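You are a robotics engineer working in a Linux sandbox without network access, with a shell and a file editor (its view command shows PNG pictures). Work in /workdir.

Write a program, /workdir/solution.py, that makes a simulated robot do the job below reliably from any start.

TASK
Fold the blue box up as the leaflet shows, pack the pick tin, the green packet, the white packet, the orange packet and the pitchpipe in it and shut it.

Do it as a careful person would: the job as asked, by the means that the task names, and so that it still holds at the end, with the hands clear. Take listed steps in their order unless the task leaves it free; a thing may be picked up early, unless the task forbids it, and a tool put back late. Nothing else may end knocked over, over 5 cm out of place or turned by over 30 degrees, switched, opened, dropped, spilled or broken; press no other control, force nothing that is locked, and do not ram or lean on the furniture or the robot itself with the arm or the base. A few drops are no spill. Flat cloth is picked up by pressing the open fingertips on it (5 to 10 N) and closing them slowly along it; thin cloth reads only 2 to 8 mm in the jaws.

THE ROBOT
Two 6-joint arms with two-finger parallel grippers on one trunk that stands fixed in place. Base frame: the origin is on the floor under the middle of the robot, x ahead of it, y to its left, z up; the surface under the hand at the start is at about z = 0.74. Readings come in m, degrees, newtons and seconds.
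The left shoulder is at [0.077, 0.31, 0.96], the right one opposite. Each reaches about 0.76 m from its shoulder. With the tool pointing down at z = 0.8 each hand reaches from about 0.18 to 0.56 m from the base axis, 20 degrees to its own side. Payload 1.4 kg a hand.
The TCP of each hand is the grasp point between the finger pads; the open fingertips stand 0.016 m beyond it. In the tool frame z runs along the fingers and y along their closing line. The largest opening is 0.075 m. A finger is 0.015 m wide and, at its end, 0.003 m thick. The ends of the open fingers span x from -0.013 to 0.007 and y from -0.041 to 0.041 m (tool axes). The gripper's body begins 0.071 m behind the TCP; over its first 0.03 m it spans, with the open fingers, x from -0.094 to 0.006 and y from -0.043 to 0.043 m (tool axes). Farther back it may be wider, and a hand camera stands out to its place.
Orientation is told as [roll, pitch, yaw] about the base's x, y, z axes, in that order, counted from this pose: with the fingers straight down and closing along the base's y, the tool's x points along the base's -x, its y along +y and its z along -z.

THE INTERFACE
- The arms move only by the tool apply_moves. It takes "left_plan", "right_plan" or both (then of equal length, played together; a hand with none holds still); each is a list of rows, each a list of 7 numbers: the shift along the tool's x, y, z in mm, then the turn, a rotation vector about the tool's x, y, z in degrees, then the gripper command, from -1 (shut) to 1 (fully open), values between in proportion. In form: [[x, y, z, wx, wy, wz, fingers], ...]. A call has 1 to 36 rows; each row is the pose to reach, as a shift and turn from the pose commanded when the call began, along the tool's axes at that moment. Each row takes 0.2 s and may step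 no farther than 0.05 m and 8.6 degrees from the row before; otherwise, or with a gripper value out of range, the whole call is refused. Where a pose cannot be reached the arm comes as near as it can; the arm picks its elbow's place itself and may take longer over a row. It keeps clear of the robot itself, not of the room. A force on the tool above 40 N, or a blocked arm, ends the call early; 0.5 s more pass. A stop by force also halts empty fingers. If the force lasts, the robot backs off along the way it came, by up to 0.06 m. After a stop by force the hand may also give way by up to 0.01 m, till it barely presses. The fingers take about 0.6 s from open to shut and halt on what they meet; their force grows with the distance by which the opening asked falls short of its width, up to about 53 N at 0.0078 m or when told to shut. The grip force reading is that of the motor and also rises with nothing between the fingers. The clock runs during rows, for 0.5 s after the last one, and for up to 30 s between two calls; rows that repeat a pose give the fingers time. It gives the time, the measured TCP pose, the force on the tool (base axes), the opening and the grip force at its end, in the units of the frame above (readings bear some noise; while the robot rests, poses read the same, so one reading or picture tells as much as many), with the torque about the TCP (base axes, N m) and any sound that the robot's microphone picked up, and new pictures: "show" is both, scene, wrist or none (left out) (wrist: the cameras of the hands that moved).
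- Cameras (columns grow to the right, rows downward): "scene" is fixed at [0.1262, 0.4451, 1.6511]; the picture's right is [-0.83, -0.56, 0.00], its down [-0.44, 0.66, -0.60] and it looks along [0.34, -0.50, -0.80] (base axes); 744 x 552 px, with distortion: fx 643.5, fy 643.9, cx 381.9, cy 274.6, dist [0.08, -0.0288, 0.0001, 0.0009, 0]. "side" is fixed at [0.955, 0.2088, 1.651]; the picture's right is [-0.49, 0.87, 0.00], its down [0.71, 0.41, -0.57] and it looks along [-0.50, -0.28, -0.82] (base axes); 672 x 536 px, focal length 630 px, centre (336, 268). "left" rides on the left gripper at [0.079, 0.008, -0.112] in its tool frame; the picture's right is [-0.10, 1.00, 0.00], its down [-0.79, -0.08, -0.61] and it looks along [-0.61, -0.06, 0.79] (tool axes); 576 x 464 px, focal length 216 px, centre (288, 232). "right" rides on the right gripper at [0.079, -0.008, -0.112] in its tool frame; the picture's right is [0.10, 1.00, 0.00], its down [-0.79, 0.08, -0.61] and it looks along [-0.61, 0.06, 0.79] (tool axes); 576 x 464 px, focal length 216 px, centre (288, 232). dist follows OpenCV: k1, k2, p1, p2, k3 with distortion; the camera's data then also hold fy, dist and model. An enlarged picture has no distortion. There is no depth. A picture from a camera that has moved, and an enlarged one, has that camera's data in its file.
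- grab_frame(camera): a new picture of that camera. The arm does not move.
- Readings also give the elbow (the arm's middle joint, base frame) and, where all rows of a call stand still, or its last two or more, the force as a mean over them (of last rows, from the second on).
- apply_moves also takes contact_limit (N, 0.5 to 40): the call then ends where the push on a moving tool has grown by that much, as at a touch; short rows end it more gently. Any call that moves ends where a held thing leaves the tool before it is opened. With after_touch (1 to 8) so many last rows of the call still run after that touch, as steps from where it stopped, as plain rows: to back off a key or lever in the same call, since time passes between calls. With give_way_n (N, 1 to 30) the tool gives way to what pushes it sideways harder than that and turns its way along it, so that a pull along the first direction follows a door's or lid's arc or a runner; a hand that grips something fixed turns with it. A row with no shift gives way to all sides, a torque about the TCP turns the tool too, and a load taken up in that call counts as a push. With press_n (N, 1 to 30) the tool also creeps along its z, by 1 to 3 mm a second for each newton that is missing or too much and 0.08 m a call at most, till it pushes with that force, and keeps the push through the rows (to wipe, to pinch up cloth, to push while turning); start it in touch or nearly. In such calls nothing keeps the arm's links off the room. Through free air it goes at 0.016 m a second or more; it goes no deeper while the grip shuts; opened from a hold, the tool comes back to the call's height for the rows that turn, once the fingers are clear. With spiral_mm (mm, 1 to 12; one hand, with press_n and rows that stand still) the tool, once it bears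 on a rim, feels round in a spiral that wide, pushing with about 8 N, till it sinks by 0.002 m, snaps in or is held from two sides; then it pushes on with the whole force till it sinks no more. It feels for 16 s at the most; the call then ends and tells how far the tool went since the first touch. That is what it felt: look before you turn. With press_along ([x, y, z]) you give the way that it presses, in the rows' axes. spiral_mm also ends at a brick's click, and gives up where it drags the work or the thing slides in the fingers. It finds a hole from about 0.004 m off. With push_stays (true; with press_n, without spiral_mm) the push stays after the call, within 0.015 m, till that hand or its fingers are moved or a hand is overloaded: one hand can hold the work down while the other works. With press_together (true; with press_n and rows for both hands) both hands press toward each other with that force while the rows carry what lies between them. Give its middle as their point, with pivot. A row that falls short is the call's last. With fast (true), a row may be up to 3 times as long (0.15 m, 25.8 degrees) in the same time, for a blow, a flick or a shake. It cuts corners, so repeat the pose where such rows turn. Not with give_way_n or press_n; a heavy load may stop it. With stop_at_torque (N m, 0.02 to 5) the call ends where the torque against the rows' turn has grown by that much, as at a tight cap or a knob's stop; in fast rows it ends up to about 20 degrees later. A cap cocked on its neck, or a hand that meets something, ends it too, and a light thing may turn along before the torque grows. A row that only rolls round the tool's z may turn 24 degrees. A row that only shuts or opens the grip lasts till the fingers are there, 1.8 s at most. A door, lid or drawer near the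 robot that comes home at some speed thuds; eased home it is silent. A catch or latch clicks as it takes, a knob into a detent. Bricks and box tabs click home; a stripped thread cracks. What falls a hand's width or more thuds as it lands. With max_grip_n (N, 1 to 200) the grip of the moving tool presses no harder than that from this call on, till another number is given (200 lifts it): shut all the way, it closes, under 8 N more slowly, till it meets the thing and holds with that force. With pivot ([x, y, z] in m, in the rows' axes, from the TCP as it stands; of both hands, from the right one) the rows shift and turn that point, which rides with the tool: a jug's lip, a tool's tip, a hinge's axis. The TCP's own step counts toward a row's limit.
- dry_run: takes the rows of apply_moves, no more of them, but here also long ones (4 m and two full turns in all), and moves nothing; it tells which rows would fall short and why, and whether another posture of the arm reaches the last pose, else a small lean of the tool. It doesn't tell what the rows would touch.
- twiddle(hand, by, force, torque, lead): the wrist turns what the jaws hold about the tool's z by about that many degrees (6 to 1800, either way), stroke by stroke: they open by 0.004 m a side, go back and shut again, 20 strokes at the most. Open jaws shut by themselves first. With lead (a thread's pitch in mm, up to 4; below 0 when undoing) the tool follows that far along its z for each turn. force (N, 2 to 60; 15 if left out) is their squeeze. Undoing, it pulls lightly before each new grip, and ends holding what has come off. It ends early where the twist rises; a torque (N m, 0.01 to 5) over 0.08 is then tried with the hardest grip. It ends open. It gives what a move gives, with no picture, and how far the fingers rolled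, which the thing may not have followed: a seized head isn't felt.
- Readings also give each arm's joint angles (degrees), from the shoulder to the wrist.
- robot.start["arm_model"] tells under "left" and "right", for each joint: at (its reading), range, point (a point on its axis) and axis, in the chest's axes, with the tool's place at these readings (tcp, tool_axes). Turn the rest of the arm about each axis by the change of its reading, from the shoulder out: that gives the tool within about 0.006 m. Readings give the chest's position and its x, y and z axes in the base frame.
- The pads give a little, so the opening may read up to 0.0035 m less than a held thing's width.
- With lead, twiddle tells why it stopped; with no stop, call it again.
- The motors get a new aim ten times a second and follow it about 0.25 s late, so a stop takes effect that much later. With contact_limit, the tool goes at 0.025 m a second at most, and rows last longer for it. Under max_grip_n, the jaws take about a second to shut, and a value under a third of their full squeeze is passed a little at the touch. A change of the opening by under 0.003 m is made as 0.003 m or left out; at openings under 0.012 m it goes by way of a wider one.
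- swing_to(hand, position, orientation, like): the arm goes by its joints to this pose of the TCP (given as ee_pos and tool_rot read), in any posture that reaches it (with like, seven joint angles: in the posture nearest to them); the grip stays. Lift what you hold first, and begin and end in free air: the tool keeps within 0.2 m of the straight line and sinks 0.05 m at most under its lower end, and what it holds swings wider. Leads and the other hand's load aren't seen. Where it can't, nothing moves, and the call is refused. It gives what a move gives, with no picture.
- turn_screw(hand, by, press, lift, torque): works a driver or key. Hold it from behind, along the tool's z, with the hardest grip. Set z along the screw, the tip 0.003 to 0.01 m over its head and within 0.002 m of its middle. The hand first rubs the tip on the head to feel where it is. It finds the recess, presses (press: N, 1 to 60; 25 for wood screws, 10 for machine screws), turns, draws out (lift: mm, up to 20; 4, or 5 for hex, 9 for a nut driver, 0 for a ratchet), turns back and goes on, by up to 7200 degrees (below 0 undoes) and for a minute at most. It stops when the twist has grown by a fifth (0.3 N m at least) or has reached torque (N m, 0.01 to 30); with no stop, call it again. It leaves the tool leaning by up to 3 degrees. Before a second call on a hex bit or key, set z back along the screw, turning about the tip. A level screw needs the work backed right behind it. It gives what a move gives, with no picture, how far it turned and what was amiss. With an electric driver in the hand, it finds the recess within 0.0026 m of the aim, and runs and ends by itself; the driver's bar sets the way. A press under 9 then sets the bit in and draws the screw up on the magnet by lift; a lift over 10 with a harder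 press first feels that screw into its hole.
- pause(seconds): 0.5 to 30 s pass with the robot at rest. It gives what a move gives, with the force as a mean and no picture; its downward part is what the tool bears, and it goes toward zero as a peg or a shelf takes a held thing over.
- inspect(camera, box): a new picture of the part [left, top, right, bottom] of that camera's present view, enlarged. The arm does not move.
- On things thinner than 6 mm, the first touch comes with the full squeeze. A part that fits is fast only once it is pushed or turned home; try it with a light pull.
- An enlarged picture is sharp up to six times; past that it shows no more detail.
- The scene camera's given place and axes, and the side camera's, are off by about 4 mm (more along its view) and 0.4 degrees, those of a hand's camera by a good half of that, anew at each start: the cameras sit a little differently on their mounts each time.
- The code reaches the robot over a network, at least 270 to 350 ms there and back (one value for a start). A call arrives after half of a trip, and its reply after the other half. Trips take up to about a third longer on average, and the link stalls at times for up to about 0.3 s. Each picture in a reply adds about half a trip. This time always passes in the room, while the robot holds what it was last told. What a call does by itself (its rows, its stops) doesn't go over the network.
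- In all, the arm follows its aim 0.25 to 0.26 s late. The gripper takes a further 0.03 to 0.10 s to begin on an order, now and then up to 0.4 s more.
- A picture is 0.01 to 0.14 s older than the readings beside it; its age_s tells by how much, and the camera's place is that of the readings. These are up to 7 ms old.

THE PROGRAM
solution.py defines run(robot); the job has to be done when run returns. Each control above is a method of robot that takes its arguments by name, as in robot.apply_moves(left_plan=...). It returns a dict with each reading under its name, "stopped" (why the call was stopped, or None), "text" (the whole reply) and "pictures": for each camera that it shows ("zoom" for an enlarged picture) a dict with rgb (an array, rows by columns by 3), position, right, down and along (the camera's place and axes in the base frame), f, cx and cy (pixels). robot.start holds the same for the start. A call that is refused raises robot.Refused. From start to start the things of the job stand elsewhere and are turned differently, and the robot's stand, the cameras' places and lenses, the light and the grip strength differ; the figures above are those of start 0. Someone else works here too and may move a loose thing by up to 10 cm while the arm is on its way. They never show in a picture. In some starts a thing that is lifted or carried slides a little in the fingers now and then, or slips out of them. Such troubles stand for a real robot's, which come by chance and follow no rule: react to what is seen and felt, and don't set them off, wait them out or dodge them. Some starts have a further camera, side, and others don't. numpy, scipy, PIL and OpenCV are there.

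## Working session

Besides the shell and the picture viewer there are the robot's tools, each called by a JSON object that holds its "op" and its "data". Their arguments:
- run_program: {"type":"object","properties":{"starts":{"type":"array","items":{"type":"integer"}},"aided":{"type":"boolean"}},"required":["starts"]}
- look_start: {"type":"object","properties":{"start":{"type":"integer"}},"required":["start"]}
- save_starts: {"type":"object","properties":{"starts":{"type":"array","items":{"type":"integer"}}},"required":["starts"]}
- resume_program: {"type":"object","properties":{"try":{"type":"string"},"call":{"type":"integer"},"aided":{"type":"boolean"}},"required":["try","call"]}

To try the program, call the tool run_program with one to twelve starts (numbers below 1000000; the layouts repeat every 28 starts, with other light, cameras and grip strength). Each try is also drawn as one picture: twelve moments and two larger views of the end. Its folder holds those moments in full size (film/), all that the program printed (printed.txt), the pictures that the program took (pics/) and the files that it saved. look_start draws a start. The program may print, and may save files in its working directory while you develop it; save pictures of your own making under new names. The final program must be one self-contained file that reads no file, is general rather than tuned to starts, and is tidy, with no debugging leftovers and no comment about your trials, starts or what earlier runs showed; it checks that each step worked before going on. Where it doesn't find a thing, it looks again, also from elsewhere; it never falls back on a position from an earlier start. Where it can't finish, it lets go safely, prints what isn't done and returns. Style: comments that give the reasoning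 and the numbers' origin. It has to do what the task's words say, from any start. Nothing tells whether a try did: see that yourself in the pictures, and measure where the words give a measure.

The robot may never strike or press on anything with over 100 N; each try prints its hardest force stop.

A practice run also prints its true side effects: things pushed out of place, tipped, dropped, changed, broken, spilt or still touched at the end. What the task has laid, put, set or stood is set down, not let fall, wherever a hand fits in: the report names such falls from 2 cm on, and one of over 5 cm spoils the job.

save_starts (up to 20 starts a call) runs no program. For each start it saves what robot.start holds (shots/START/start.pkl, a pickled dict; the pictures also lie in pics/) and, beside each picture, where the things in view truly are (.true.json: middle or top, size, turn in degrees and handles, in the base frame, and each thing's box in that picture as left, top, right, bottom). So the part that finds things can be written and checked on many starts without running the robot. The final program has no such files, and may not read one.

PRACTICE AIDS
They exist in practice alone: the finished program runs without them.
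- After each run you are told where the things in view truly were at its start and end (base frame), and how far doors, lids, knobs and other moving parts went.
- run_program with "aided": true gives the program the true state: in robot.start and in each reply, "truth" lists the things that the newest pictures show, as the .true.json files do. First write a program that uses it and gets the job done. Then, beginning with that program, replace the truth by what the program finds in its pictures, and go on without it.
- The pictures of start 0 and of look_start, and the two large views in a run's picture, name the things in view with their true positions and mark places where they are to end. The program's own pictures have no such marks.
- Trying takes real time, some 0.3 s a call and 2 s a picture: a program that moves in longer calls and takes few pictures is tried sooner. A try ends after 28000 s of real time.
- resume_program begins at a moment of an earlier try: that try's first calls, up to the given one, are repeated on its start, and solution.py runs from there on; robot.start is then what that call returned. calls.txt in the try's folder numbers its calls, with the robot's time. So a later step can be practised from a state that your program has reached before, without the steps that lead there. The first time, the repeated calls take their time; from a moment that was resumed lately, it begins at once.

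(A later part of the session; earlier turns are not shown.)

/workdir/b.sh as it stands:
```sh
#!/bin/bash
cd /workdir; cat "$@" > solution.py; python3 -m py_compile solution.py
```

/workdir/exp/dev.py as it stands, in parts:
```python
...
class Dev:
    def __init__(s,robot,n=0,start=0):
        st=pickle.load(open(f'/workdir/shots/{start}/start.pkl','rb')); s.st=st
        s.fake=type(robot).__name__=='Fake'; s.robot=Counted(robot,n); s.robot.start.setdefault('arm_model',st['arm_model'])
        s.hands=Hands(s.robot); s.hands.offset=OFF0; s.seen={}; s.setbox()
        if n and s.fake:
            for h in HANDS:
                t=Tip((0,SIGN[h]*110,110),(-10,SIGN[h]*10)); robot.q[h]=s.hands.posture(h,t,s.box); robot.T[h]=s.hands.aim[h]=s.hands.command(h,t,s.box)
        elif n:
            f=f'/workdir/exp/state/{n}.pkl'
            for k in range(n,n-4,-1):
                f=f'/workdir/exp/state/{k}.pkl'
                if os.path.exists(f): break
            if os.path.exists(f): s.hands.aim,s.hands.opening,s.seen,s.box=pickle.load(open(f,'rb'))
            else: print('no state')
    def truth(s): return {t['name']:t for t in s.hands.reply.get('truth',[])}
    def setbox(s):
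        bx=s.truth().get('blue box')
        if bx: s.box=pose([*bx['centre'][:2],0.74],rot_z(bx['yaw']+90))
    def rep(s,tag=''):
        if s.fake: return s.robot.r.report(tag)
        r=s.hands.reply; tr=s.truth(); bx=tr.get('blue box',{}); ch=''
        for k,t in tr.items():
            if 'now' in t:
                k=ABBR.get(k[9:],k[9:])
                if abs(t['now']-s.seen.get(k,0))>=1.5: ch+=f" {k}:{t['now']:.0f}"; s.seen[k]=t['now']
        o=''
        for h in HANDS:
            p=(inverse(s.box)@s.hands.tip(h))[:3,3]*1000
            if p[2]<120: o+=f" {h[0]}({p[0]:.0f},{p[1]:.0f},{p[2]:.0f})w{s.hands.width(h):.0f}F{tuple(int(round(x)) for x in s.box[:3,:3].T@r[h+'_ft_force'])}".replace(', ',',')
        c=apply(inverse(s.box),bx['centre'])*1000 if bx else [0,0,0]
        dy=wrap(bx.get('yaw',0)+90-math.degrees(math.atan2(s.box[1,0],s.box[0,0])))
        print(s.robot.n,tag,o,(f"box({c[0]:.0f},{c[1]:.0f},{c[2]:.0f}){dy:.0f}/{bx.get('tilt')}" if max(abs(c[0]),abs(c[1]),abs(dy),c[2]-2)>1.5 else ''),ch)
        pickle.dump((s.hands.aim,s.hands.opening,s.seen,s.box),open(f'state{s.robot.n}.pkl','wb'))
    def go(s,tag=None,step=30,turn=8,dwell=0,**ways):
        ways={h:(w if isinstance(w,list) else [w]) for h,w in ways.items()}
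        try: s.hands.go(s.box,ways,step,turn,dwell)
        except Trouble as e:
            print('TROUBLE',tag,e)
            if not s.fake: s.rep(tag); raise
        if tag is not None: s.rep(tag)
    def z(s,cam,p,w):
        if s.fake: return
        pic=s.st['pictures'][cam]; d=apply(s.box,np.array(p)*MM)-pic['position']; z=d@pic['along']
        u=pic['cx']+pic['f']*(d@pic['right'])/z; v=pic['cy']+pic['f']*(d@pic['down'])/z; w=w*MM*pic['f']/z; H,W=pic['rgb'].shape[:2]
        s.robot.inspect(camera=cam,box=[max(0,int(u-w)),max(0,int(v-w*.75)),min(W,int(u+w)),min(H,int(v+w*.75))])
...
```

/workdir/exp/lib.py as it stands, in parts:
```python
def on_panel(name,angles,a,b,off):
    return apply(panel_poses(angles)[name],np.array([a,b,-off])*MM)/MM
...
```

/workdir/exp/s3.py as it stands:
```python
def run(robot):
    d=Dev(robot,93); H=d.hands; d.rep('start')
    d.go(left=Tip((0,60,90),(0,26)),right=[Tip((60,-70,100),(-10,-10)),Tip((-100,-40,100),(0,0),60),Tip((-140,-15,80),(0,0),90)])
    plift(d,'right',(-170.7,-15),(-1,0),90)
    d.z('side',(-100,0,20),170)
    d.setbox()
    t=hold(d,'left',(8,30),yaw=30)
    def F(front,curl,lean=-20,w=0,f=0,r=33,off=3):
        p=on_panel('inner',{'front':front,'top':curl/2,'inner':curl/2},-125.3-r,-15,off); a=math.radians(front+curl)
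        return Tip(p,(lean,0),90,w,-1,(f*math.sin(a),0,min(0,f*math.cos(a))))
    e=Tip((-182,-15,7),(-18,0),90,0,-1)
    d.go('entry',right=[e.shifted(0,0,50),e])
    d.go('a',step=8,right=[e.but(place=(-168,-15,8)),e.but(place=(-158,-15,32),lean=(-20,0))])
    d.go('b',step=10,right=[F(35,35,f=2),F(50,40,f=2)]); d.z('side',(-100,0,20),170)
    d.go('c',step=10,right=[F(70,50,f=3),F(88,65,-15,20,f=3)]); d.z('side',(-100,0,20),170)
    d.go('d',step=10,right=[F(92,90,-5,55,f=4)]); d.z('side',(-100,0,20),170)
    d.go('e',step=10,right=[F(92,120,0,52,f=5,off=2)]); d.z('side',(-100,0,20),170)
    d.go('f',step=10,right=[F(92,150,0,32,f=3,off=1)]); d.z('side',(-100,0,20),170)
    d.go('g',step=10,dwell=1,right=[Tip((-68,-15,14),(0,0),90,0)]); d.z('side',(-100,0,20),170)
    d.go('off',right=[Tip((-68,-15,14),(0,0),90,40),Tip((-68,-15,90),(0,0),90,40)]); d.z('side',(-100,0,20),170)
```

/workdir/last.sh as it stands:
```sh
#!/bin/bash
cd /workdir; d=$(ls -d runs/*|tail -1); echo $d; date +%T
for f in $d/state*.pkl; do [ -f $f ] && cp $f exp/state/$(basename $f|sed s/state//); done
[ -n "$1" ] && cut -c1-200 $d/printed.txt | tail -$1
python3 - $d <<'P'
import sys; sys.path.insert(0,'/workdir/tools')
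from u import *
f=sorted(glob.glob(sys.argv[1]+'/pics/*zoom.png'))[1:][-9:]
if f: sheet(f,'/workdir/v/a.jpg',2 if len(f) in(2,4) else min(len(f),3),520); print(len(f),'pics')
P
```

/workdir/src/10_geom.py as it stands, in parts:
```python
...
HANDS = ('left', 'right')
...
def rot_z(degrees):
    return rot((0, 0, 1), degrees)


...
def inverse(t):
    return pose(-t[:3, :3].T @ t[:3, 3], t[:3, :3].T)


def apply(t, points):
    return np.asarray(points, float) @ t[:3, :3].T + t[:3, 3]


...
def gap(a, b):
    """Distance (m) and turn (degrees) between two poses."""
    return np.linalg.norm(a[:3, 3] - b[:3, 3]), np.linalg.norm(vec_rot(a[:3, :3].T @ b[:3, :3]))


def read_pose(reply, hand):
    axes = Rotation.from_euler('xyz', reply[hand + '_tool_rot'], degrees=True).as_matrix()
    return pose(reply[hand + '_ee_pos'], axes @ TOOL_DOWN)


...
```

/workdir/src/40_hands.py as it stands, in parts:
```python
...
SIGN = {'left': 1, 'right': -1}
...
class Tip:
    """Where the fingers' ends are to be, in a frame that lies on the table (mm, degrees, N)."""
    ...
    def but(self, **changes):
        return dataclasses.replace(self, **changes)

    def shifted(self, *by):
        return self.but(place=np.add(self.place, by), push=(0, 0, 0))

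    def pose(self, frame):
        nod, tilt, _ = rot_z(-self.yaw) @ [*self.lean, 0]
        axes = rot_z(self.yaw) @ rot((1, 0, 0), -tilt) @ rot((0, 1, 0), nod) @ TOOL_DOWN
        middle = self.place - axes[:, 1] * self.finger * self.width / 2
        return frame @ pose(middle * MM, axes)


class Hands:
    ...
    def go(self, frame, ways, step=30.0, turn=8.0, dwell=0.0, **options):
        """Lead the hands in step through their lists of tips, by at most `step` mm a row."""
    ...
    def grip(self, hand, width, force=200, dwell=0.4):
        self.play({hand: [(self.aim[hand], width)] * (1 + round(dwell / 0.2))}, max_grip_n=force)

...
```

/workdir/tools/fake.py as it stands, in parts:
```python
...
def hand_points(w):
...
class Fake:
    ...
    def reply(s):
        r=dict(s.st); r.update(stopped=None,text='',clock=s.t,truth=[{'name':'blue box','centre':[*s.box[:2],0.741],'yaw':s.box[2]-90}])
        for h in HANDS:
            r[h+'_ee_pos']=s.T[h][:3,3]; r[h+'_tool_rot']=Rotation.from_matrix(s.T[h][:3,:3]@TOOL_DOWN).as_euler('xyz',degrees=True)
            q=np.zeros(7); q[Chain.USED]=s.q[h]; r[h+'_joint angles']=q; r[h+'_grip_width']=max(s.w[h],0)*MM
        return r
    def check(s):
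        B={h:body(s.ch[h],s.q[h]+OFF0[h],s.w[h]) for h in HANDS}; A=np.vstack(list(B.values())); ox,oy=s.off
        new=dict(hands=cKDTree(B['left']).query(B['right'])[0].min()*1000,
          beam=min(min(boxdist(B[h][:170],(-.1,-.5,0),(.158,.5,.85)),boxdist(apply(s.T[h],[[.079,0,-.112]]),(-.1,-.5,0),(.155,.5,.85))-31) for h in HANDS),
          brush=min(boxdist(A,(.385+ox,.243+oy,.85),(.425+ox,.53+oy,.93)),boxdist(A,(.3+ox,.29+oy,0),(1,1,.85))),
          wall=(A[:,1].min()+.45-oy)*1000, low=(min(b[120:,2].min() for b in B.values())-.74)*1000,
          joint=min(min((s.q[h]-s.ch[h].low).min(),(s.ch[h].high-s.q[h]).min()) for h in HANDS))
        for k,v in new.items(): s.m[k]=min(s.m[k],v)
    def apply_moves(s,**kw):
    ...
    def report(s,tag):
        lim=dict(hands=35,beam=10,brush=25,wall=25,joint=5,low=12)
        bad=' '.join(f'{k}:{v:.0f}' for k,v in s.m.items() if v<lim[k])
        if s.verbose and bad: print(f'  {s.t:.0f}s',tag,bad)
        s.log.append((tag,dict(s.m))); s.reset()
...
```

```bash
cd /workdir; sed -i 's/left=Tip((0,60,90),(0,26))/left=Tip((20,70,90),(0,26),-45)/; s/hold(d,.left.,(8,30),yaw=30)/hold(d,"left",(12,35),yaw=45)/; s/(-170.7,-15)/(-173.7,-47)/; s/,-15,/,-45,/g; s/F(88,65,-45,20/F(88,65,-15,20/; s/(-182,-45,7)/(-185,-45,7)/; s/(-168,-45,8)/(-171,-45,8)/; s/(-158,-45,32)/(-161,-45,32)/' exp/s3.py; ./b.sh src/10_geom.py src/20_box.py src/40_hands.py exp/dev.py exp/lib.py exp/s3.py; python3 tools/fake.py "[((.43,-.081,6),(0,0))]"
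```

```text
(0.43, -0.081, 6) (0, 0)
  9s down hands:16
  29s d hands:26
  30s e hands:16
  32s f hands:5
  34s g hands:5
  36s off hands:24
  time 36
```

```bash
cd /workdir; python3 - <<'E'
s=open('tools/fake.py').read()
s=s.replace("        for k,v in new.items()","""        if new['hands']<s.m['hands']:
            dd,ii=cKDTree(B['left']).query(B['right']); j=dd.argmin(); part=lambda i:'finger' if i<NP[0] else 'body' if i<NP[1] else 'neck' if i<NP[2] else 'cam' if i<NP[3] else 'J5' if i<NP[3]+26 else 'arm'
            s.where=f"[l {part(ii[j])} r {part(j)} at {(apply(inverse(pose([*s.box[:2],.74],rot_z(s.box[2]))),B['right'][j])*1000).round().astype(int)}]"
        for k,v in new.items()""")
s=s.replace("tag,bad)","tag,bad,s.where if 'hands' in bad else '')")
s=s.replace("SPH=","_n=len(hand_points(0)); NP=[_n-39-78-147,_n-39-78,_n-39,_n]\nSPH=").replace("B[h][:170]","B[h][:NP[1]]").replace("b[120:,2]","b[NP[0]:,2]")
open('tools/fake.py','w').write(s)
E
python3 tools/fake.py "[((.43,-.081,6),(0,0))]"
```

```text
(0.43, -0.081, 6) (0, 0)
  9s down hands:16 [l body r body at [ 61   5 215]]
  20s entry beam:5 
  29s d hands:26 [l body r finger at [-17  26 125]]
  30s e hands:16 [l body r finger at [-16  40 117]]
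  32s f hands:5 [l body r body at [-21  50 104]]
  34s g hands:5 [l body r body at [-22  50 103]]
  36s off hands:24 [l body r finger at [-24  26 109]]
  time 36
```

```bash
cd /workdir; python3 - <<'E'
s=open('exp/s3.py').read()
s=s.replace("Tip((20,70,90),(0,26),-45)","Tip((30,90,90),(0,26),-30)").replace("(-18,0),90","(-13,0),90").replace('(12,35),yaw=45','(15,35),yaw=35')
s=s.replace("    d.go('d',","    d.go(left=[t.shifted(0,0,15),t.shifted(0,20,80),t.shifted(20,70,90)])\n    d.go('d',")
open('exp/s3.py','w').write(s)
E
./b.sh src/10_geom.py src/20_box.py src/40_hands.py exp/dev.py exp/lib.py exp/s3.py; python3 tools/fake.py "[((.43,-.081,6),(0,0))]"
```

```text
(0.43, -0.081, 6) (0, 0)
  31s d hands:11 [l body r body at [-31  50 164]]
  time 38
```

{"op": "resume_program", "data": {"try": "runs/035_start0", "call": 93, "aided": true}}

```text
start 0: the program ran to its end; ended at 255 s after 28 calls; force stops 0; side effects: none; picture: runs/036_start0/film.png
truly, at the start (base frame, m): blue box middle [0.43, -0.06, 0.741], turned -85.0 degrees; pick tin middle [0.619, 0.153, 0.748], turned -83.0 degrees; blue box inside top [0.432, -0.06, 0.743], turned -85.0 degrees; green packet middle [0.54, 0.152, 0.749], turned 97.0 degrees; white packet middle [0.37, 0.199, 0.748], turned 78.0 degrees; orange packet middle [0.446, -0.323, 0.75], turned 163.0 degrees; pitchpipe middle [0.589, -0.294, 0.748], turned -115.0 degrees; hand brush middle [0.405, 0.385, 0.889], turned -88.0 degrees; blue box right front ear middle [0.344, -0.178, 0.741], turned to -0.0 degrees (shut 90.0, open 0.0); blue box wall top middle [0.309, -0.071, 0.741], turned to -0.0 degrees (shut 90.0, open 0.0); blue box inner wall middle [0.282, -0.074, 0.741], turned to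 0.0 degrees (shut 90.0, open 0.0); blue box front wall middle [0.336, -0.069, 0.741], turned to -0.0 degrees (shut 90.0, open 0.0); blue box right side middle [0.441, -0.169, 0.741], turned to 0.0 degrees (shut 90.0, open 0.0); sponge middle [0.402, 0.675, 0.866]; blue box left front ear middle [0.323, 0.041, 0.741], turned to -0.0 degrees (shut 90.0, open 0.0); blue box left side middle [0.42, 0.05, 0.741], turned to 0.0 degrees (shut 90.0, open 0.0)
truly, at the end (base frame, m): blue box middle [0.429, -0.085, 0.742], turned -85.0 degrees; pick tin middle [0.619, 0.153, 0.748], turned -83.0 degrees; blue box inside top [0.43, -0.085, 0.743], turned -85.0 degrees; green packet middle [0.54, 0.152, 0.749], turned 97.0 degrees; white packet middle [0.37, 0.199, 0.748], turned 78.0 degrees; orange packet middle [0.446, -0.323, 0.75], turned 163.0 degrees; pitchpipe middle [0.589, -0.294, 0.748], turned -115.0 degrees; blue box right front ear middle [0.364, -0.156, 0.773], turned to 86.0 degrees (shut 90.0, open 0.0); blue box front wall middle [0.334, -0.093, 0.742], turned to 0.1 degrees (shut 90.0, open 0.0); blue box right side middle [0.436, -0.178, 0.764], turned to 72.3 degrees (shut 90.0, open 0.0); blue box wall top middle [0.307, -0.095, 0.742], turned to -0.8 degrees (shut 90.0, open 0.0); blue box left front ear middle [0.355, -0.025, 0.773], turned to 89.4 degrees (shut 90.0, open 0.0); blue box inner wall middle [0.281, -0.097, 0.745], turned to 9.9 degrees (shut 90.0, open 0.0); blue box right back ear middle [0.502, -0.148, 0.772], turned to 90.7 degrees (shut 90.0, open 0.0); blue box left side middle [0.421, 0.008, 0.764], turned to 73.0 degrees (shut 90.0, open 0.0); blue box left back ear middle [0.496, -0.011, 0.772], turned to 80.2 degrees (shut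 90.0, open 0.0)
truly, parts that move: blue box right front ear turns from 90 (shut) to 0 (open) degrees: -0 at the start, -0 to 151.5 on the way, 86 at the end; blue box wall top turns from 90 (shut) to 0 (open) degrees: -0 at the start, -0.8 to 6.1 on the way, -0.8 at the end; blue box inner wall turns from 90 (shut) to 0 (open) degrees: 0 at the start, 0 to 28.8 on the way, 9.9 at the end; blue box front wall turns from 90 (shut) to 0 (open) degrees: -0 at the start, -0.3 to 0.1 on the way, 0.1 at the end; blue box right side turns from 90 (shut) to 0 (open) degrees: 0 at the start, 0 to 91 on the way, 72.3 at the end; blue box left front ear turns from 90 (shut) to 0 (open) degrees: -0 at the start, -1.1 to 157 on the way, 89.4 at the end; blue box left side turns from 90 (shut) to 0 (open) degrees: 0 at the start, 0 to 89.4 on the way, 73 at the end; blue box left back ear turns from 90 (shut) to 0 (open) degrees: -1.1 at the start, -1.1 to 164 on the way, 80.2 at the end
93 start  l(13,29,69)w0F(0,0,-2) r(98,-58,68)w0F(2,0,-1)  
96 down  r(-147,-47,1)w72F(3,0,22)  
97 shut  r(-154,-47,0)w47F(-3,1,22) box(-4,0,2)-1/0 
98 15  r(-151,-47,10)w46F(1,4,19) box(-4,0,2)-1/0  inner:16 top:5
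99 30  r(-148,-47,17)w44F(3,3,14) box(-4,0,2)0/0  inner:29 rfe:94 lfe:91
101 lifted  r(-142,-45,78)w72F(4,1,-1) box(-1,-3,2)-1/0  rfe:86 inner:10 top:-1 lfe:90 rs:72
104 hold  l(14,32,77)w0F(4,-3,-1) r(-140,-44,78)w72F(2,1,0)  
105 entry  l(13,32,76)w0F(2,-1,-1) r(-184,-43,7)w39F(0,0,0)  
106 a  l(13,32,76)w0F(1,-3,0) r(-161,-45,31)w8F(2,1,-2)  
107 b  l(13,32,76)w0F(1,0,0) r(-103,-44,80)w0F(-2,-1,0)  
109 c  l(13,32,76)w0F(1,-1,1) r(-51,-44,71)w20F(-4,0,1)  
112 d  r(-62,-43,52)w55F(-4,-2,1)  
114 e  r(-68,-43,33)w52F(1,1,1)  
116 f  r(-69,-43,20)w40F(-3,-2,0)  
118 g  r(-67,-43,15)w2F(-1,-1,2)   rfe:90
120 off  r(-67,-45,87)w40F(-1,0,-2)   rfe:86
```

```bash
cd /workdir; ./last.sh
```

```text
runs/036_start0
13:55:22
8 pics
```

```bash
cd /workdir; python3 - <<'E'
s=open('exp/dev.py').read()
s=s.replace("        if tag is not None: s.rep(tag)","        if tag is not None: s.rep(tag)\n        elif not s.fake: s.save()\n    def save(s): pickle.dump((s.hands.aim,s.hands.opening,s.seen,s.box),open(f'state{s.robot.n}.pkl','wb'))")
s=s.replace("        pickle.dump((s.hands.aim,s.hands.opening,s.seen,s.box),open(f'state{s.robot.n}.pkl','wb'))\n    def go","        s.save()\n    def go")
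s=s.replace("""            else: print('no state')""","""            else: print('no state')
            for h in HANDS:
                if gap(s.hands.aim[h],read_pose(s.hands.reply,h))[0]>0.03: print('resync',h); s.hands.aim[h]=read_pose(s.hands.reply,h)""")
open('exp/dev.py','w').write(s)
s=open('exp/s3.py').read()
a=s.index("    d.go(left=Tip((30"); b=s.index("    d.setbox()")
s=s[:a]+"    H.grip('right',0,200)\n"+s[b:]
s=s.replace("Dev(robot,93)","Dev(robot,102)")
a=s.index("    e=Tip("); b=s.index("    d.go('b'")
s=s[:a]+"""    def E(ang,r,lean=-14,over=7):
        a=math.radians(ang); return Tip((-125.3-r*math.cos(a)-2.5,-45,max(2.5,1.5+48.4*math.sin(a)-over)),(lean,0),90,0,-1)
    d.go('entry',right=[E(10,58).shifted(0,0,50),E(10,58)])
    d.go('a0',step=6,right=[E(10,41)])
    d.go('a1',step=6,right=[E(20,41),E(35,41,-18)])
    d.go('a2',step=8,right=[E(50,41,-20,9),E(65,41,-20,11)])
"""+s[b:]
s=s.replace("F(35,35,f=2),F(50,40,f=2)","F(15,55,f=2),F(35,55,f=2),F(50,55,f=2)").replace("F(70,50,f=3)","F(70,58,f=3)")
s=s.replace("left=[t.shifted(0,0,15),t.shifted(0,20,80),t.shifted(20,70,90)]","left=[t.shifted(0,0,15),t.shifted(10,25,60),t.shifted(20,70,90)]")
open('exp/s3.py','w').write(s)
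E
./b.sh src/10_geom.py src/20_box.py src/40_hands.py exp/dev.py exp/lib.py exp/s3.py; python3 tools/fake.py "[((.43,-.081,6),(0,0))]"
```

```text
(0.43, -0.081, 6) (0, 0)
  23s d hands:19 [l body r body at [-31  50 164]]
  time 30
```

{"op": "resume_program", "data": {"try": "runs/036_start0", "call": 102, "aided": true}}

```text
start 0: the program crashed; ended at 253 s after 17 calls; force stops 1, the hardest at 48 N; side effects: spares box inner is still touched; picture: runs/037_start0/film.png
truly, at the start (base frame, m): blue box middle [0.43, -0.06, 0.741], turned -85.0 degrees; pick tin middle [0.619, 0.153, 0.748], turned -83.0 degrees; blue box inside top [0.432, -0.06, 0.743], turned -85.0 degrees; green packet middle [0.54, 0.152, 0.749], turned 97.0 degrees; white packet middle [0.37, 0.199, 0.748], turned 78.0 degrees; orange packet middle [0.446, -0.323, 0.75], turned 163.0 degrees; pitchpipe middle [0.589, -0.294, 0.748], turned -115.0 degrees; hand brush middle [0.405, 0.385, 0.889], turned -88.0 degrees; blue box right front ear middle [0.344, -0.178, 0.741], turned to -0.0 degrees (shut 90.0, open 0.0); blue box wall top middle [0.309, -0.071, 0.741], turned to -0.0 degrees (shut 90.0, open 0.0); blue box inner wall middle [0.282, -0.074, 0.741], turned to 0.0 degrees (shut 90.0, open 0.0); blue box front wall middle [0.336, -0.069, 0.741], turned to -0.0 degrees (shut 90.0, open 0.0); blue box right side middle [0.441, -0.169, 0.741], turned to 0.0 degrees (shut 90.0, open 0.0); sponge middle [0.402, 0.675, 0.866]; blue box left front ear middle [0.323, 0.041, 0.741], turned to -0.0 degrees (shut 90.0, open 0.0); blue box left side middle [0.42, 0.05, 0.741], turned to 0.0 degrees (shut 90.0, open 0.0)
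truly, at the end (base frame, m): blue box middle [0.449, -0.087, 0.741], turned -83.0 degrees; pick tin middle [0.619, 0.153, 0.748], turned -83.0 degrees; blue box inside top [0.451, -0.087, 0.743], turned -83.0 degrees; green packet middle [0.54, 0.152, 0.749], turned 97.0 degrees; white packet middle [0.37, 0.199, 0.748], turned 78.0 degrees; orange packet middle [0.446, -0.323, 0.75], turned 163.0 degrees; pitchpipe middle [0.589, -0.294, 0.748], turned -115.0 degrees; blue box right front ear middle [0.396, -0.157, 0.77], turned to 104.3 degrees (shut 90.0, open 0.0); blue box inner wall middle [0.406, -0.092, 0.794], turned to 75.9 degrees (shut 90.0, open 0.0); blue box wall top middle [0.382, -0.095, 0.792], turned to 13.9 degrees (shut 90.0, open 0.0); blue box front wall middle [0.38, -0.095, 0.765], turned to 92.9 degrees (shut 90.0, open 0.0); blue box right side middle [0.46, -0.178, 0.765], turned to 78.9 degrees (shut 90.0, open 0.0); blue box left side middle [0.439, 0.003, 0.765], turned to 78.9 degrees (shut 90.0, open 0.0); blue box left front ear middle [0.382, -0.031, 0.77], turned to 104.3 degrees (shut 90.0, open 0.0); blue box left back ear middle [0.514, -0.014, 0.77], turned to 80.2 degrees (shut 90.0, open 0.0); blue box right back ear middle [0.525, -0.144, 0.77], turned to 90.4 degrees (shut 90.0, open 0.0)
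truly, parts that move: blue box right front ear turns from 90 (shut) to 0 (open) degrees: -0 at the start, -0 to 105.5 on the way, 104.3 at the end; blue box wall top turns from 90 (shut) to 0 (open) degrees: -0 at the start, -0.8 to 16.4 on the way, 13.9 at the end; blue box inner wall turns from 90 (shut) to 0 (open) degrees: 0 at the start, 0 to 75.9 on the way, 75.9 at the end; blue box front wall turns from 90 (shut) to 0 (open) degrees: -0 at the start, -0.3 to 93.8 on the way, 92.9 at the end; blue box right side turns from 90 (shut) to 0 (open) degrees: 0 at the start, 0 to 78.9 on the way, 78.9 at the end; blue box left front ear turns from 90 (shut) to 0 (open) degrees: -0 at the start, -0 to 105.5 on the way, 104.3 at the end; blue box left side turns from 90 (shut) to 0 (open) degrees: 0 at the start, 0 to 78.9 on the way, 78.9 at the end; blue box right back ear turns from 90 (shut) to 0 (open) degrees: 90.8 at the start, 90.4 to 90.8 on the way, 90.4 at the end
resync left
102 start  r(-142,-45,79)w72F(2,1,-1) box(-1,-3,2)-1/0 
105 hold  l(9,37,-0)w0F(-1,3,25) r(-139,-45,79)w0F(-2,-1,1)  
106 entry  l(9,37,0)w0F(0,2,24) r(-186,-43,3)w0F(0,0,3)  
107 a0  l(9,37,0)w0F(-1,2,24) r(-173,-44,2)w0F(-4,1,2)  
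108 a1  l(9,36,0)w0F(0,2,24) r(-169,-44,18)w0F(1,1,-2)   inner:15 top:3 front:4
109 a2  l(10,36,0)w0F(-1,2,23) r(-162,-46,28)w0F(-7,2,-2)   inner:22 top:8
110 b  l(10,35,0)w0F(-1,2,23) r(-107,-46,75)w0F(-6,-2,2)   inner:43 top:16 front:37
112 c  l(10,35,0)w0F(-2,2,25) r(-48,-45,73)w20F(-4,-3,4) box(2,-1,1)0/0  inner:40 ls:73 top:14 rfe:96 lfe:95 front:90
115 d  l(34,106,93)w0F(4,-1,-2) r(-48,-45,59)w55F(-2,-2,10) box(12,-0,1)1/0  top:16 inner:55 rfe:104 front:94 ls:75 rs:75 lfe:104
117 e  l(34,106,93)w0F(3,-3,-1) r(-50,-47,49)w52F(-4,3,30) box(12,-0,1)1/0  top:14 inner:66
TROUBLE f stopped in row 2 (right hand): the force on the tool passed its limit at 48 N (the readings are from after the stop); the commanded pose is now the measured one
119 f  l(34,106,93)w0F(1,-2,-1) r(-36,-49,51)w45F(-5,0,14) box(20,-4,1)2/0  inner:74 ls:78 rs:78
Traceback (most recent call last):
  File "solution.py", line 438, in run
    d.go('f',step=10,right=[F(92,150,0,32,f=3,off=1)]); d.z('side',(-100,0,20),170)
    ~~~~^^^^^^^^^^^^^^^^^^^^^^^^^^^^^^^^^^^^^^^^^^^^^^
  File "solution.py", line 381, in go
    try: s.hands.go(s.box,ways,step,turn,dwell)
         ~~~~~~~~~~^^^^^^^^^^^^^^^^^^^^^^^^^^^^
  File "solution.py", line 308, in go
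    self.play({h: r + [r[-1]] * round(dwell / 0.2) for h, r in rows.items()}, **options)
    ~~~~~~~~~^^^^^^^^^^^^^^^^^^^^^^^^^^^^^^^^^^^^^^^^^^^^^^^^^^^^^^^^^^^^^^^^^^^^^^^^^^^
  File "solution.py", line 324, in play
    raise Trouble(self.reply['stopped'] or 'an arm fell short')
<run_path>.Trouble: stopped in row 2 (right hand): the force on the tool passed its limit at 48 N (the readings are from after the stop); the commanded pose is now the measured one
```

```bash
cd /workdir; ./last.sh
```

```text
runs/037_start0
13:58:29
4 pics
```

View /workdir/v/a.jpg

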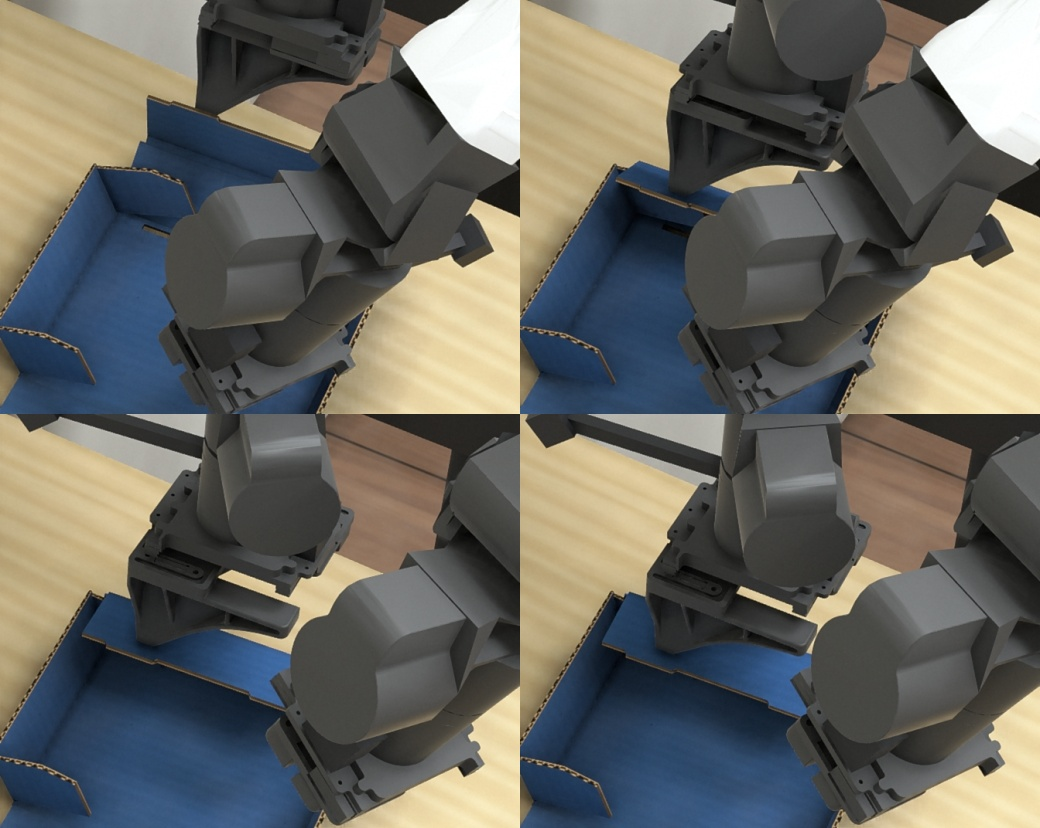

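```bash
cd /workdir; cat > exp/s4.py <<'E'
def run(robot):
    d=Dev(robot,110); H=d.hands; d.rep('start')
    t=Tip((15,35,3),(-5,26),-35)
    def F(front,curl,lean=-20,w=0,f=0,r=35,off=3,pull=0):
        top=max(curl*.25,curl-90)
        p=on_panel('inner',{'front':front,'top':top,'inner':curl-top},-125.3-r,-45,off); a=math.radians(front+curl)
        return Tip(p,(lean,-6),90,w,-1,(f*math.sin(a)-pull,0,min(0,f*math.cos(a))))
    d.go('c',step=10,right=[F(50,58,f=2),F(65,65,-18,f=3),F(74,80,-12,20,f=4)])
    for k,a in enumerate(((78,95,-8,45,6,35,2,1),(80,105,-5,55,8,35,2,2),(82,118,-5,55,8,35,2,2),(84,135,-3,50,7,35,2,1))):
        d.go(a,step=8,right=F(*a)); 
        if k>1: d.z('side',(-70,-20,20),130)
        if H.reply['right_ft_force'][2]>22: return
    d.go('f',step=10,right=[F(88,155,0,30,f=3,off=1)]); d.z('side',(-70,-20,20),130)
    d.go('g',step=10,dwell=1,right=[Tip((-68,-45,14),(0,-6),90,0)]); d.z('side',(-70,-20,20),130)
    d.go('off',right=[Tip((-68,-45,14),(0,-6),90,40),Tip((-68,-60,90),(0,-6),90,40)]); d.z('side',(-70,-20,20),130)
E
./b.sh src/10_geom.py src/20_box.py src/40_hands.py exp/dev.py exp/lib.py exp/s4.py; sed 's/    t=Tip((15,35,3),(-5,26),-35)/    t=Tip((15,35,3),(-5,26),-35); d.go(left=t)/' -i solution.py;  python3 tools/fake.py "[((.43,-.081,6),(0,0))]"; ./b.sh src/10_geom.py src/20_box.py src/40_hands.py exp/dev.py exp/lib.py exp/s4.py
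```

```text
(0.43, -0.081, 6) (0, 0)
  9s (80, 105, -5, 55, 8, 35, 2, 2) hands:32 [l body r body at [-42  40 142]]
  11s (82, 118, -5, 55, 8, 35, 2, 2) hands:26 [l body r body at [-44  39 132]]
  12s (84, 135, -3, 50, 7, 35, 2, 1) hands:19 [l body r body at [-39  39 121]]
  13s f hands:10 [l body r body at [-24  40 113]]
  16s g hands:6 [l body r body at [-23  41 108]]
  18s off hands:18 [l body r body at [-23  36 134]]
  time 18
```

```bash
cd /workdir; sed -i 's/(lean,-6)/(lean,-13)/; s/(0,-6)/(0,-13)/g' exp/s4.py; ./b.sh src/10_geom.py src/20_box.py src/40_hands.py exp/dev.py exp/lib.py exp/s4.py; cp runs/037_start0/state110.pkl exp/state/110.pkl
```

```text
(no output)
```

{"op": "resume_program", "data": {"try": "runs/037_start0", "call": 110, "aided": true}}

```text
start 0: the program ran to its end; ended at 247 s after 3 calls; force stops 0; side effects: spares box is still touched; spares box inner is still touched; picture: runs/038_start0/film.png
truly, at the start (base frame, m): blue box middle [0.43, -0.06, 0.741], turned -85.0 degrees; pick tin middle [0.619, 0.153, 0.748], turned -83.0 degrees; blue box inside top [0.432, -0.06, 0.743], turned -85.0 degrees; green packet middle [0.54, 0.152, 0.749], turned 97.0 degrees; white packet middle [0.37, 0.199, 0.748], turned 78.0 degrees; orange packet middle [0.446, -0.323, 0.75], turned 163.0 degrees; pitchpipe middle [0.589, -0.294, 0.748], turned -115.0 degrees; hand brush middle [0.405, 0.385, 0.889], turned -88.0 degrees; blue box right front ear middle [0.344, -0.178, 0.741], turned to -0.0 degrees (shut 90.0, open 0.0); blue box wall top middle [0.309, -0.071, 0.741], turned to -0.0 degrees (shut 90.0, open 0.0); blue box inner wall middle [0.282, -0.074, 0.741], turned to 0.0 degrees (shut 90.0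, open 0.0); blue box front wall middle [0.336, -0.069, 0.741], turned to -0.0 degrees (shut 90.0, open 0.0); blue box right side middle [0.441, -0.169, 0.741], turned to 0.0 degrees (shut 90.0, open 0.0); sponge middle [0.402, 0.675, 0.866]; blue box left front ear middle [0.323, 0.041, 0.741], turned to -0.0 degrees (shut 90.0, open 0.0); blue box left side middle [0.42, 0.05, 0.741], turned to 0.0 degrees (shut 90.0, open 0.0)
truly, at the end (base frame, m): blue box middle [0.431, -0.086, 0.741], turned -85.0 degrees; pick tin middle [0.619, 0.153, 0.748], turned -83.0 degrees; blue box inside top [0.432, -0.086, 0.743], turned -85.0 degrees; green packet middle [0.54, 0.152, 0.749], turned 97.0 degrees; white packet middle [0.37, 0.199, 0.748], turned 78.0 degrees; orange packet middle [0.446, -0.323, 0.75], turned 163.0 degrees; pitchpipe middle [0.589, -0.294, 0.748], turned -115.0 degrees; blue box right front ear middle [0.379, -0.157, 0.771], turned to 110.4 degrees (shut 90.0, open 0.0); blue box left side middle [0.422, 0.007, 0.764], turned to 74.3 degrees (shut 90.0, open 0.0); blue box wall top middle [0.365, -0.092, 0.792], turned to 18.1 degrees (shut 90.0, open 0.0); blue box inner wall middle [0.389, -0.09, 0.799], turned to 53.7 degrees (shut 90.0, open 0.0); blue box front wall middle [0.362, -0.092, 0.765], turned to 95.7 degrees (shut 90.0, open 0.0); blue box left back ear middle [0.497, -0.012, 0.771], turned to 80.2 degrees (shut 90.0, open 0.0); blue box left front ear middle [0.367, -0.025, 0.771], turned to 110.8 degrees (shut 90.0, open 0.0); blue box right side middle [0.439, -0.178, 0.764], turned to 74.5 degrees (shut 90.0, open 0.0); blue box back wall middle [0.525, -0.077, 0.741], turned to 0.1 degrees (shut 90.0, open 0.0)
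truly, parts that move: blue box right front ear turns from 90 (shut) to 0 (open) degrees: -0 at the start, -0 to 110.4 on the way, 110.4 at the end; blue box wall top turns from 90 (shut) to 0 (open) degrees: -0 at the start, -0.8 to 18.1 on the way, 18.1 at the end; blue box inner wall turns from 90 (shut) to 0 (open) degrees: 0 at the start, 0 to 53.7 on the way, 53.7 at the end; blue box front wall turns from 90 (shut) to 0 (open) degrees: -0 at the start, -0 to 95.7 on the way, 95.7 at the end; blue box right side turns from 90 (shut) to 0 (open) degrees: 0 at the start, 0 to 74.5 on the way, 74.5 at the end; blue box left front ear turns from 90 (shut) to 0 (open) degrees: -0 at the start, -0 to 110.8 on the way, 110.8 at the end; blue box left side turns from 90 (shut) to 0 (open) degrees: 0 at the start, 0 to 74.3 on the way, 74.3 at the end; blue box left back ear turns from 90 (shut) to 0 (open) degrees: 80.2 at the start, 80.2 to 80.2 on the way, 80.2 at the end
resync left
110 start  l(10,36,0)w0F(-1,2,23) r(-107,-47,76)w0F(-8,-2,2)  
111 c  l(10,36,0)w0F(-1,2,23) r(-58,-45,73)w20F(-4,-1,5) box(2,-1,1)0/0  inner:39 top:14 rfe:91 front:87
112 (78, 95, -8, 45, 6, 35, 2, 1)  l(10,36,0)w0F(0,2,23) r(-62,-44,61)w46F(-3,-2,8) box(2,-1,1)0/0  ls:73 rfe:106 top:17 inner:47 front:95 lfe:106
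113 (80, 105, -5, 55, 8, 35, 2, 2)  l(10,35,0)w0F(-1,3,23) r(-65,-45,56)w55F(-4,-1,22) box(2,-1,1)0/0  rfe:110 inner:53 lfe:111 rs:74
```

```bash
cd /workdir; ./last.sh
```

```text
runs/038_start0
14:01:34
```

```bash
cd /workdir; cat > exp/s4.py <<'E'
def pinch_side(d,h,a=5):
    s=SIGN[h]; H=d.hands
    t=Tip((a,s*87.5,3),(-8,s*14),0,34)
    d.go(**{h:[t.shifted(0,s*15,65),t.shifted(0,s*2,10)]})
    t=t.but(place=(a,s*86.5,3),lean=(-8,0),width=0)
    d.go('pinch',step=8,**{h:[t.but(width=16),t.but(width=10,push=(0,0,-14)),t.but(push=(0,0,-14))]},dwell=0.4)
    return t
def run(robot):
    d=Dev(robot,102); H=d.hands; d.rep('start'); H.grip('right',0,200); d.setbox()
    d.go(left=Tip((15,100,85),(-8,14),0,30))
    t=pinch_side(d,'left')
    def E(ang,r,lean=-14,over=7):
        a=math.radians(ang); return Tip((-125.3-r*math.cos(a)-2.5,-45,max(2.5,1.5+48.4*math.sin(a)-over)),(lean,0),90,0,-1)
    def F(front,curl,lean=-20,w=0,f=0,r=35,off=3,pull=0):
        top=max(curl*.25,curl-90)
        p=on_panel('inner',{'front':front,'top':top,'inner':curl-top},-125.3-r,-45,off); a=math.radians(front+curl)
        return Tip(p,(lean,-8),90,w,-1,(f*math.sin(a)-pull,0,min(0,f*math.cos(a))))
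    d.go('entry',right=[E(10,58).shifted(0,0,50),E(10,58)])
    d.go('a',step=7,right=[E(10,41),E(20,41),E(35,41,-18),E(50,41,-20,9),E(65,41,-20,11)])
    d.go('b',step=10,right=[F(15,55,f=2),F(35,55,f=2),F(50,55,f=2)])
    d.go('c',step=10,right=[F(65,65,-18,f=3),F(74,80,-12,20,f=4)])
    for k,a in enumerate(((78,95,-8,45,6,35,2,3),(80,105,-5,55,8,35,2,4),(82,118,-5,55,8,35,2,4),(84,135,-3,50,7,35,2,2))):
        d.go(a,step=8,right=F(*a)); 
        if k>1: d.z('side',(-70,-20,20),130)
        if H.reply['right_ft_force'][2]>22: return
    d.go('f',step=10,right=[F(88,155,0,30,f=3,off=1)]); d.z('side',(-70,-20,20),130)
    d.go('g',step=10,dwell=1,right=[Tip((-68,-45,14),(0,-8),90,0)]); d.z('side',(-70,-20,20),130)
    d.go('off',right=[Tip((-68,-45,14),(0,-8),90,40),Tip((-68,-55,90),(0,-8),90,40)]); d.z('side',(-70,-20,20),130)
E
./b.sh src/10_geom.py src/20_box.py src/40_hands.py exp/dev.py exp/lib.py exp/s4.py;  python3 tools/fake.py "[((.43,-.081,6),(0,0))]"; cp runs/036_start0/state101.pkl exp/state/102.pkl; rm exp/state/10[3-9].pkl exp/state/1[1-9]?.pkl
```

```text
(0.43, -0.081, 6) (0, 0)
  14s a hands:20 [l cam r body at [-132   50  130]]
  16s b hands:24 [l cam r body at [-130   44  144]]
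  20s (78, 95, -8, 45, 6, 35, 2, 3) hands:31 [l cam r body at [-103   37  149]]
  21s (80, 105, -5, 55, 8, 35, 2, 4) hands:30 [l cam r body at [-105   37  143]]
  23s (82, 118, -5, 55, 8, 35, 2, 4) hands:29 [l cam r body at [-121   37  138]]
  24s (84, 135, -3, 50, 7, 35, 2, 2) hands:30 [l body r body at [-40  35 123]]
  25s f hands:16 [l body r body at [-24  37 116]]
  28s g hands:12 [l body r body at [-23  37 111]]
  30s off hands:32 [l cam r body at [-98  34 137]]
  time 30
```

{"op": "resume_program", "data": {"try": "runs/036_start0", "call": 102, "aided": true}}

```text
start 0: the program ran to its end; ended at 258 s after 20 calls; force stops 0; side effects: spares box is still touched; spares box left side is still touched; picture: runs/039_start0/film.png
truly, at the start (base frame, m): blue box middle [0.43, -0.06, 0.741], turned -85.0 degrees; pick tin middle [0.619, 0.153, 0.748], turned -83.0 degrees; blue box inside top [0.432, -0.06, 0.743], turned -85.0 degrees; green packet middle [0.54, 0.152, 0.749], turned 97.0 degrees; white packet middle [0.37, 0.199, 0.748], turned 78.0 degrees; orange packet middle [0.446, -0.323, 0.75], turned 163.0 degrees; pitchpipe middle [0.589, -0.294, 0.748], turned -115.0 degrees; hand brush middle [0.405, 0.385, 0.889], turned -88.0 degrees; blue box right front ear middle [0.344, -0.178, 0.741], turned to -0.0 degrees (shut 90.0, open 0.0); blue box wall top middle [0.309, -0.071, 0.741], turned to -0.0 degrees (shut 90.0, open 0.0); blue box inner wall middle [0.282, -0.074, 0.741], turned to 0.0 degrees (shut 90.0, open 0.0); blue box front wall middle [0.336, -0.069, 0.741], turned to -0.0 degrees (shut 90.0, open 0.0); blue box right side middle [0.441, -0.169, 0.741], turned to 0.0 degrees (shut 90.0,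 open 0.0); sponge middle [0.402, 0.675, 0.866]; blue box left front ear middle [0.323, 0.041, 0.741], turned to -0.0 degrees (shut 90.0, open 0.0); blue box left side middle [0.42, 0.05, 0.741], turned to 0.0 degrees (shut 90.0, open 0.0)
truly, at the end (base frame, m): blue box middle [0.43, -0.085, 0.741], turned -84.0 degrees; pick tin middle [0.619, 0.153, 0.748], turned -83.0 degrees; blue box inside top [0.432, -0.085, 0.743], turned -84.0 degrees; green packet middle [0.54, 0.152, 0.749], turned 97.0 degrees; white packet middle [0.37, 0.199, 0.748], turned 78.0 degrees; orange packet middle [0.446, -0.323, 0.75], turned 163.0 degrees; pitchpipe middle [0.589, -0.294, 0.748], turned -115.0 degrees; blue box left side middle [0.421, 0.001, 0.765], turned to 89.0 degrees (shut 90.0, open 0.0); blue box inner wall middle [0.35, -0.094, 0.797], turned to 43.5 degrees (shut 90.0, open 0.0); blue box right front ear middle [0.366, -0.157, 0.772], turned to 84.5 degrees (shut 90.0, open 0.0); blue box left front ear middle [0.356, -0.035, 0.765], turned to 89.5 degrees (shut 90.0, open 0.0); blue box left back ear middle [0.496, -0.017, 0.765], turned to 80.2 degrees (shut 90.0, open 0.0); blue box wall top middle [0.33, -0.096, 0.781], turned to 52.5 degrees (shut 90.0, open 0.0); blue box front wall middle [0.344, -0.094, 0.76], turned to 50.7 degrees (shut 90.0, open 0.0); blue box right side middle [0.44, -0.178, 0.764], turned to 73.9 degrees (shut 90.0, open 0.0); blue box back wall middle [0.525, -0.075, 0.742], turned to 0.1 degrees (shut 90.0, open 0.0)
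truly, parts that move: blue box right front ear turns from 90 (shut) to 0 (open) degrees: -0 at the start, -0 to 109.1 on the way, 84.5 at the end; blue box wall top turns from 90 (shut) to 0 (open) degrees: -0 at the start, -0.7 to 93.5 on the way, 52.5 at the end; blue box inner wall turns from 90 (shut) to 0 (open) degrees: 0 at the start, 0 to 82.7 on the way, 43.5 at the end; blue box front wall turns from 90 (shut) to 0 (open) degrees: -0 at the start, -0 to 90.8 on the way, 50.7 at the end; blue box right side turns from 90 (shut) to 0 (open) degrees: 0 at the start, 0 to 89.5 on the way, 73.9 at the end; blue box left front ear turns from 90 (shut) to 0 (open) degrees: -0 at the start, -0 to 95.3 on the way, 89.5 at the end; blue box left side turns from 90 (shut) to 0 (open) degrees: 0 at the start, 0 to 89.3 on the way, 89 at the end; blue box left back ear turns from 90 (shut) to 0 (open) degrees: 80.2 at the start, 80.2 to 80.2 on the way, 80.2 at the end
resync left
102 start  r(-142,-45,79)w72F(2,1,-1) box(-1,-3,2)-1/0 
106 pinch  l(2,84,2)w2F(4,-3,12) r(-139,-45,79)w0F(-2,0,0) box(-0,-2,1)0/0  ls:88
107 entry  l(2,84,2)w2F(2,-2,11) r(-185,-44,2)w0F(0,0,2) box(-0,-2,1)0/0 
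108 a  l(3,84,2)w2F(3,-2,12) r(-159,-47,30)w0F(-4,0,-2) box(3,-1,1)2/0  inner:21 top:8 front:7
109 b  l(3,84,2)w2F(2,-2,12) r(-106,-46,77)w0F(-6,-1,1) box(4,-1,1)2/0  inner:31 top:13 front:43
110 c  l(3,84,2)w2F(3,-2,11) r(-65,-46,69)w20F(-6,0,4) box(4,-1,1)2/0  inner:22 top:9 rfe:93 front:91
111 (78, 95, -8, 45, 6, 35, 2, 3)  l(3,84,2)w2F(2,-1,11) r(-71,-45,58)w45F(-4,-1,10) box(4,-1,1)2/0  top:30 rfe:101 inner:33 lfe:94 rs:74
112 (80, 105, -5, 55, 8, 35, 2, 4)  l(3,84,2)w2F(2,-1,12) r(-73,-45,51)w55F(-2,0,11) box(4,-1,1)2/0  top:51 rfe:109 lfe:95 rs:81
113 (82, 118, -5, 55, 8, 35, 2, 4)  l(3,84,2)w2F(2,-1,11) r(-75,-44,39)w55F(1,-1,8) box(4,-1,1)2/0  rfe:92 top:88 front:89 lfe:92 rs:89
115 (84, 135, -3, 50, 7, 35, 2, 2)  l(3,84,2)w2F(2,-1,12) r(-70,-44,30)w50F(-1,0,8) box(4,-1,1)2/0  rfe:90 top:93 inner:47 lfe:90
117 f  l(2,85,2)w2F(0,-2,10) r(-59,-43,23)w30F(-1,0,4) box(2,-1,1)1/0  inner:51
119 g  l(2,85,2)w2F(1,-1,10) r(-62,-42,21)w16F(-2,3,18)   top:82 inner:82
121 off  l(2,85,2)w2F(1,0,12) r(-68,-55,89)w40F(1,0,-1)   inner:44 rfe:84 top:52 front:51 rs:74
```

```bash
cd /workdir; ./last.sh
```

```text
runs/039_start0
14:04:48
5 pics
```

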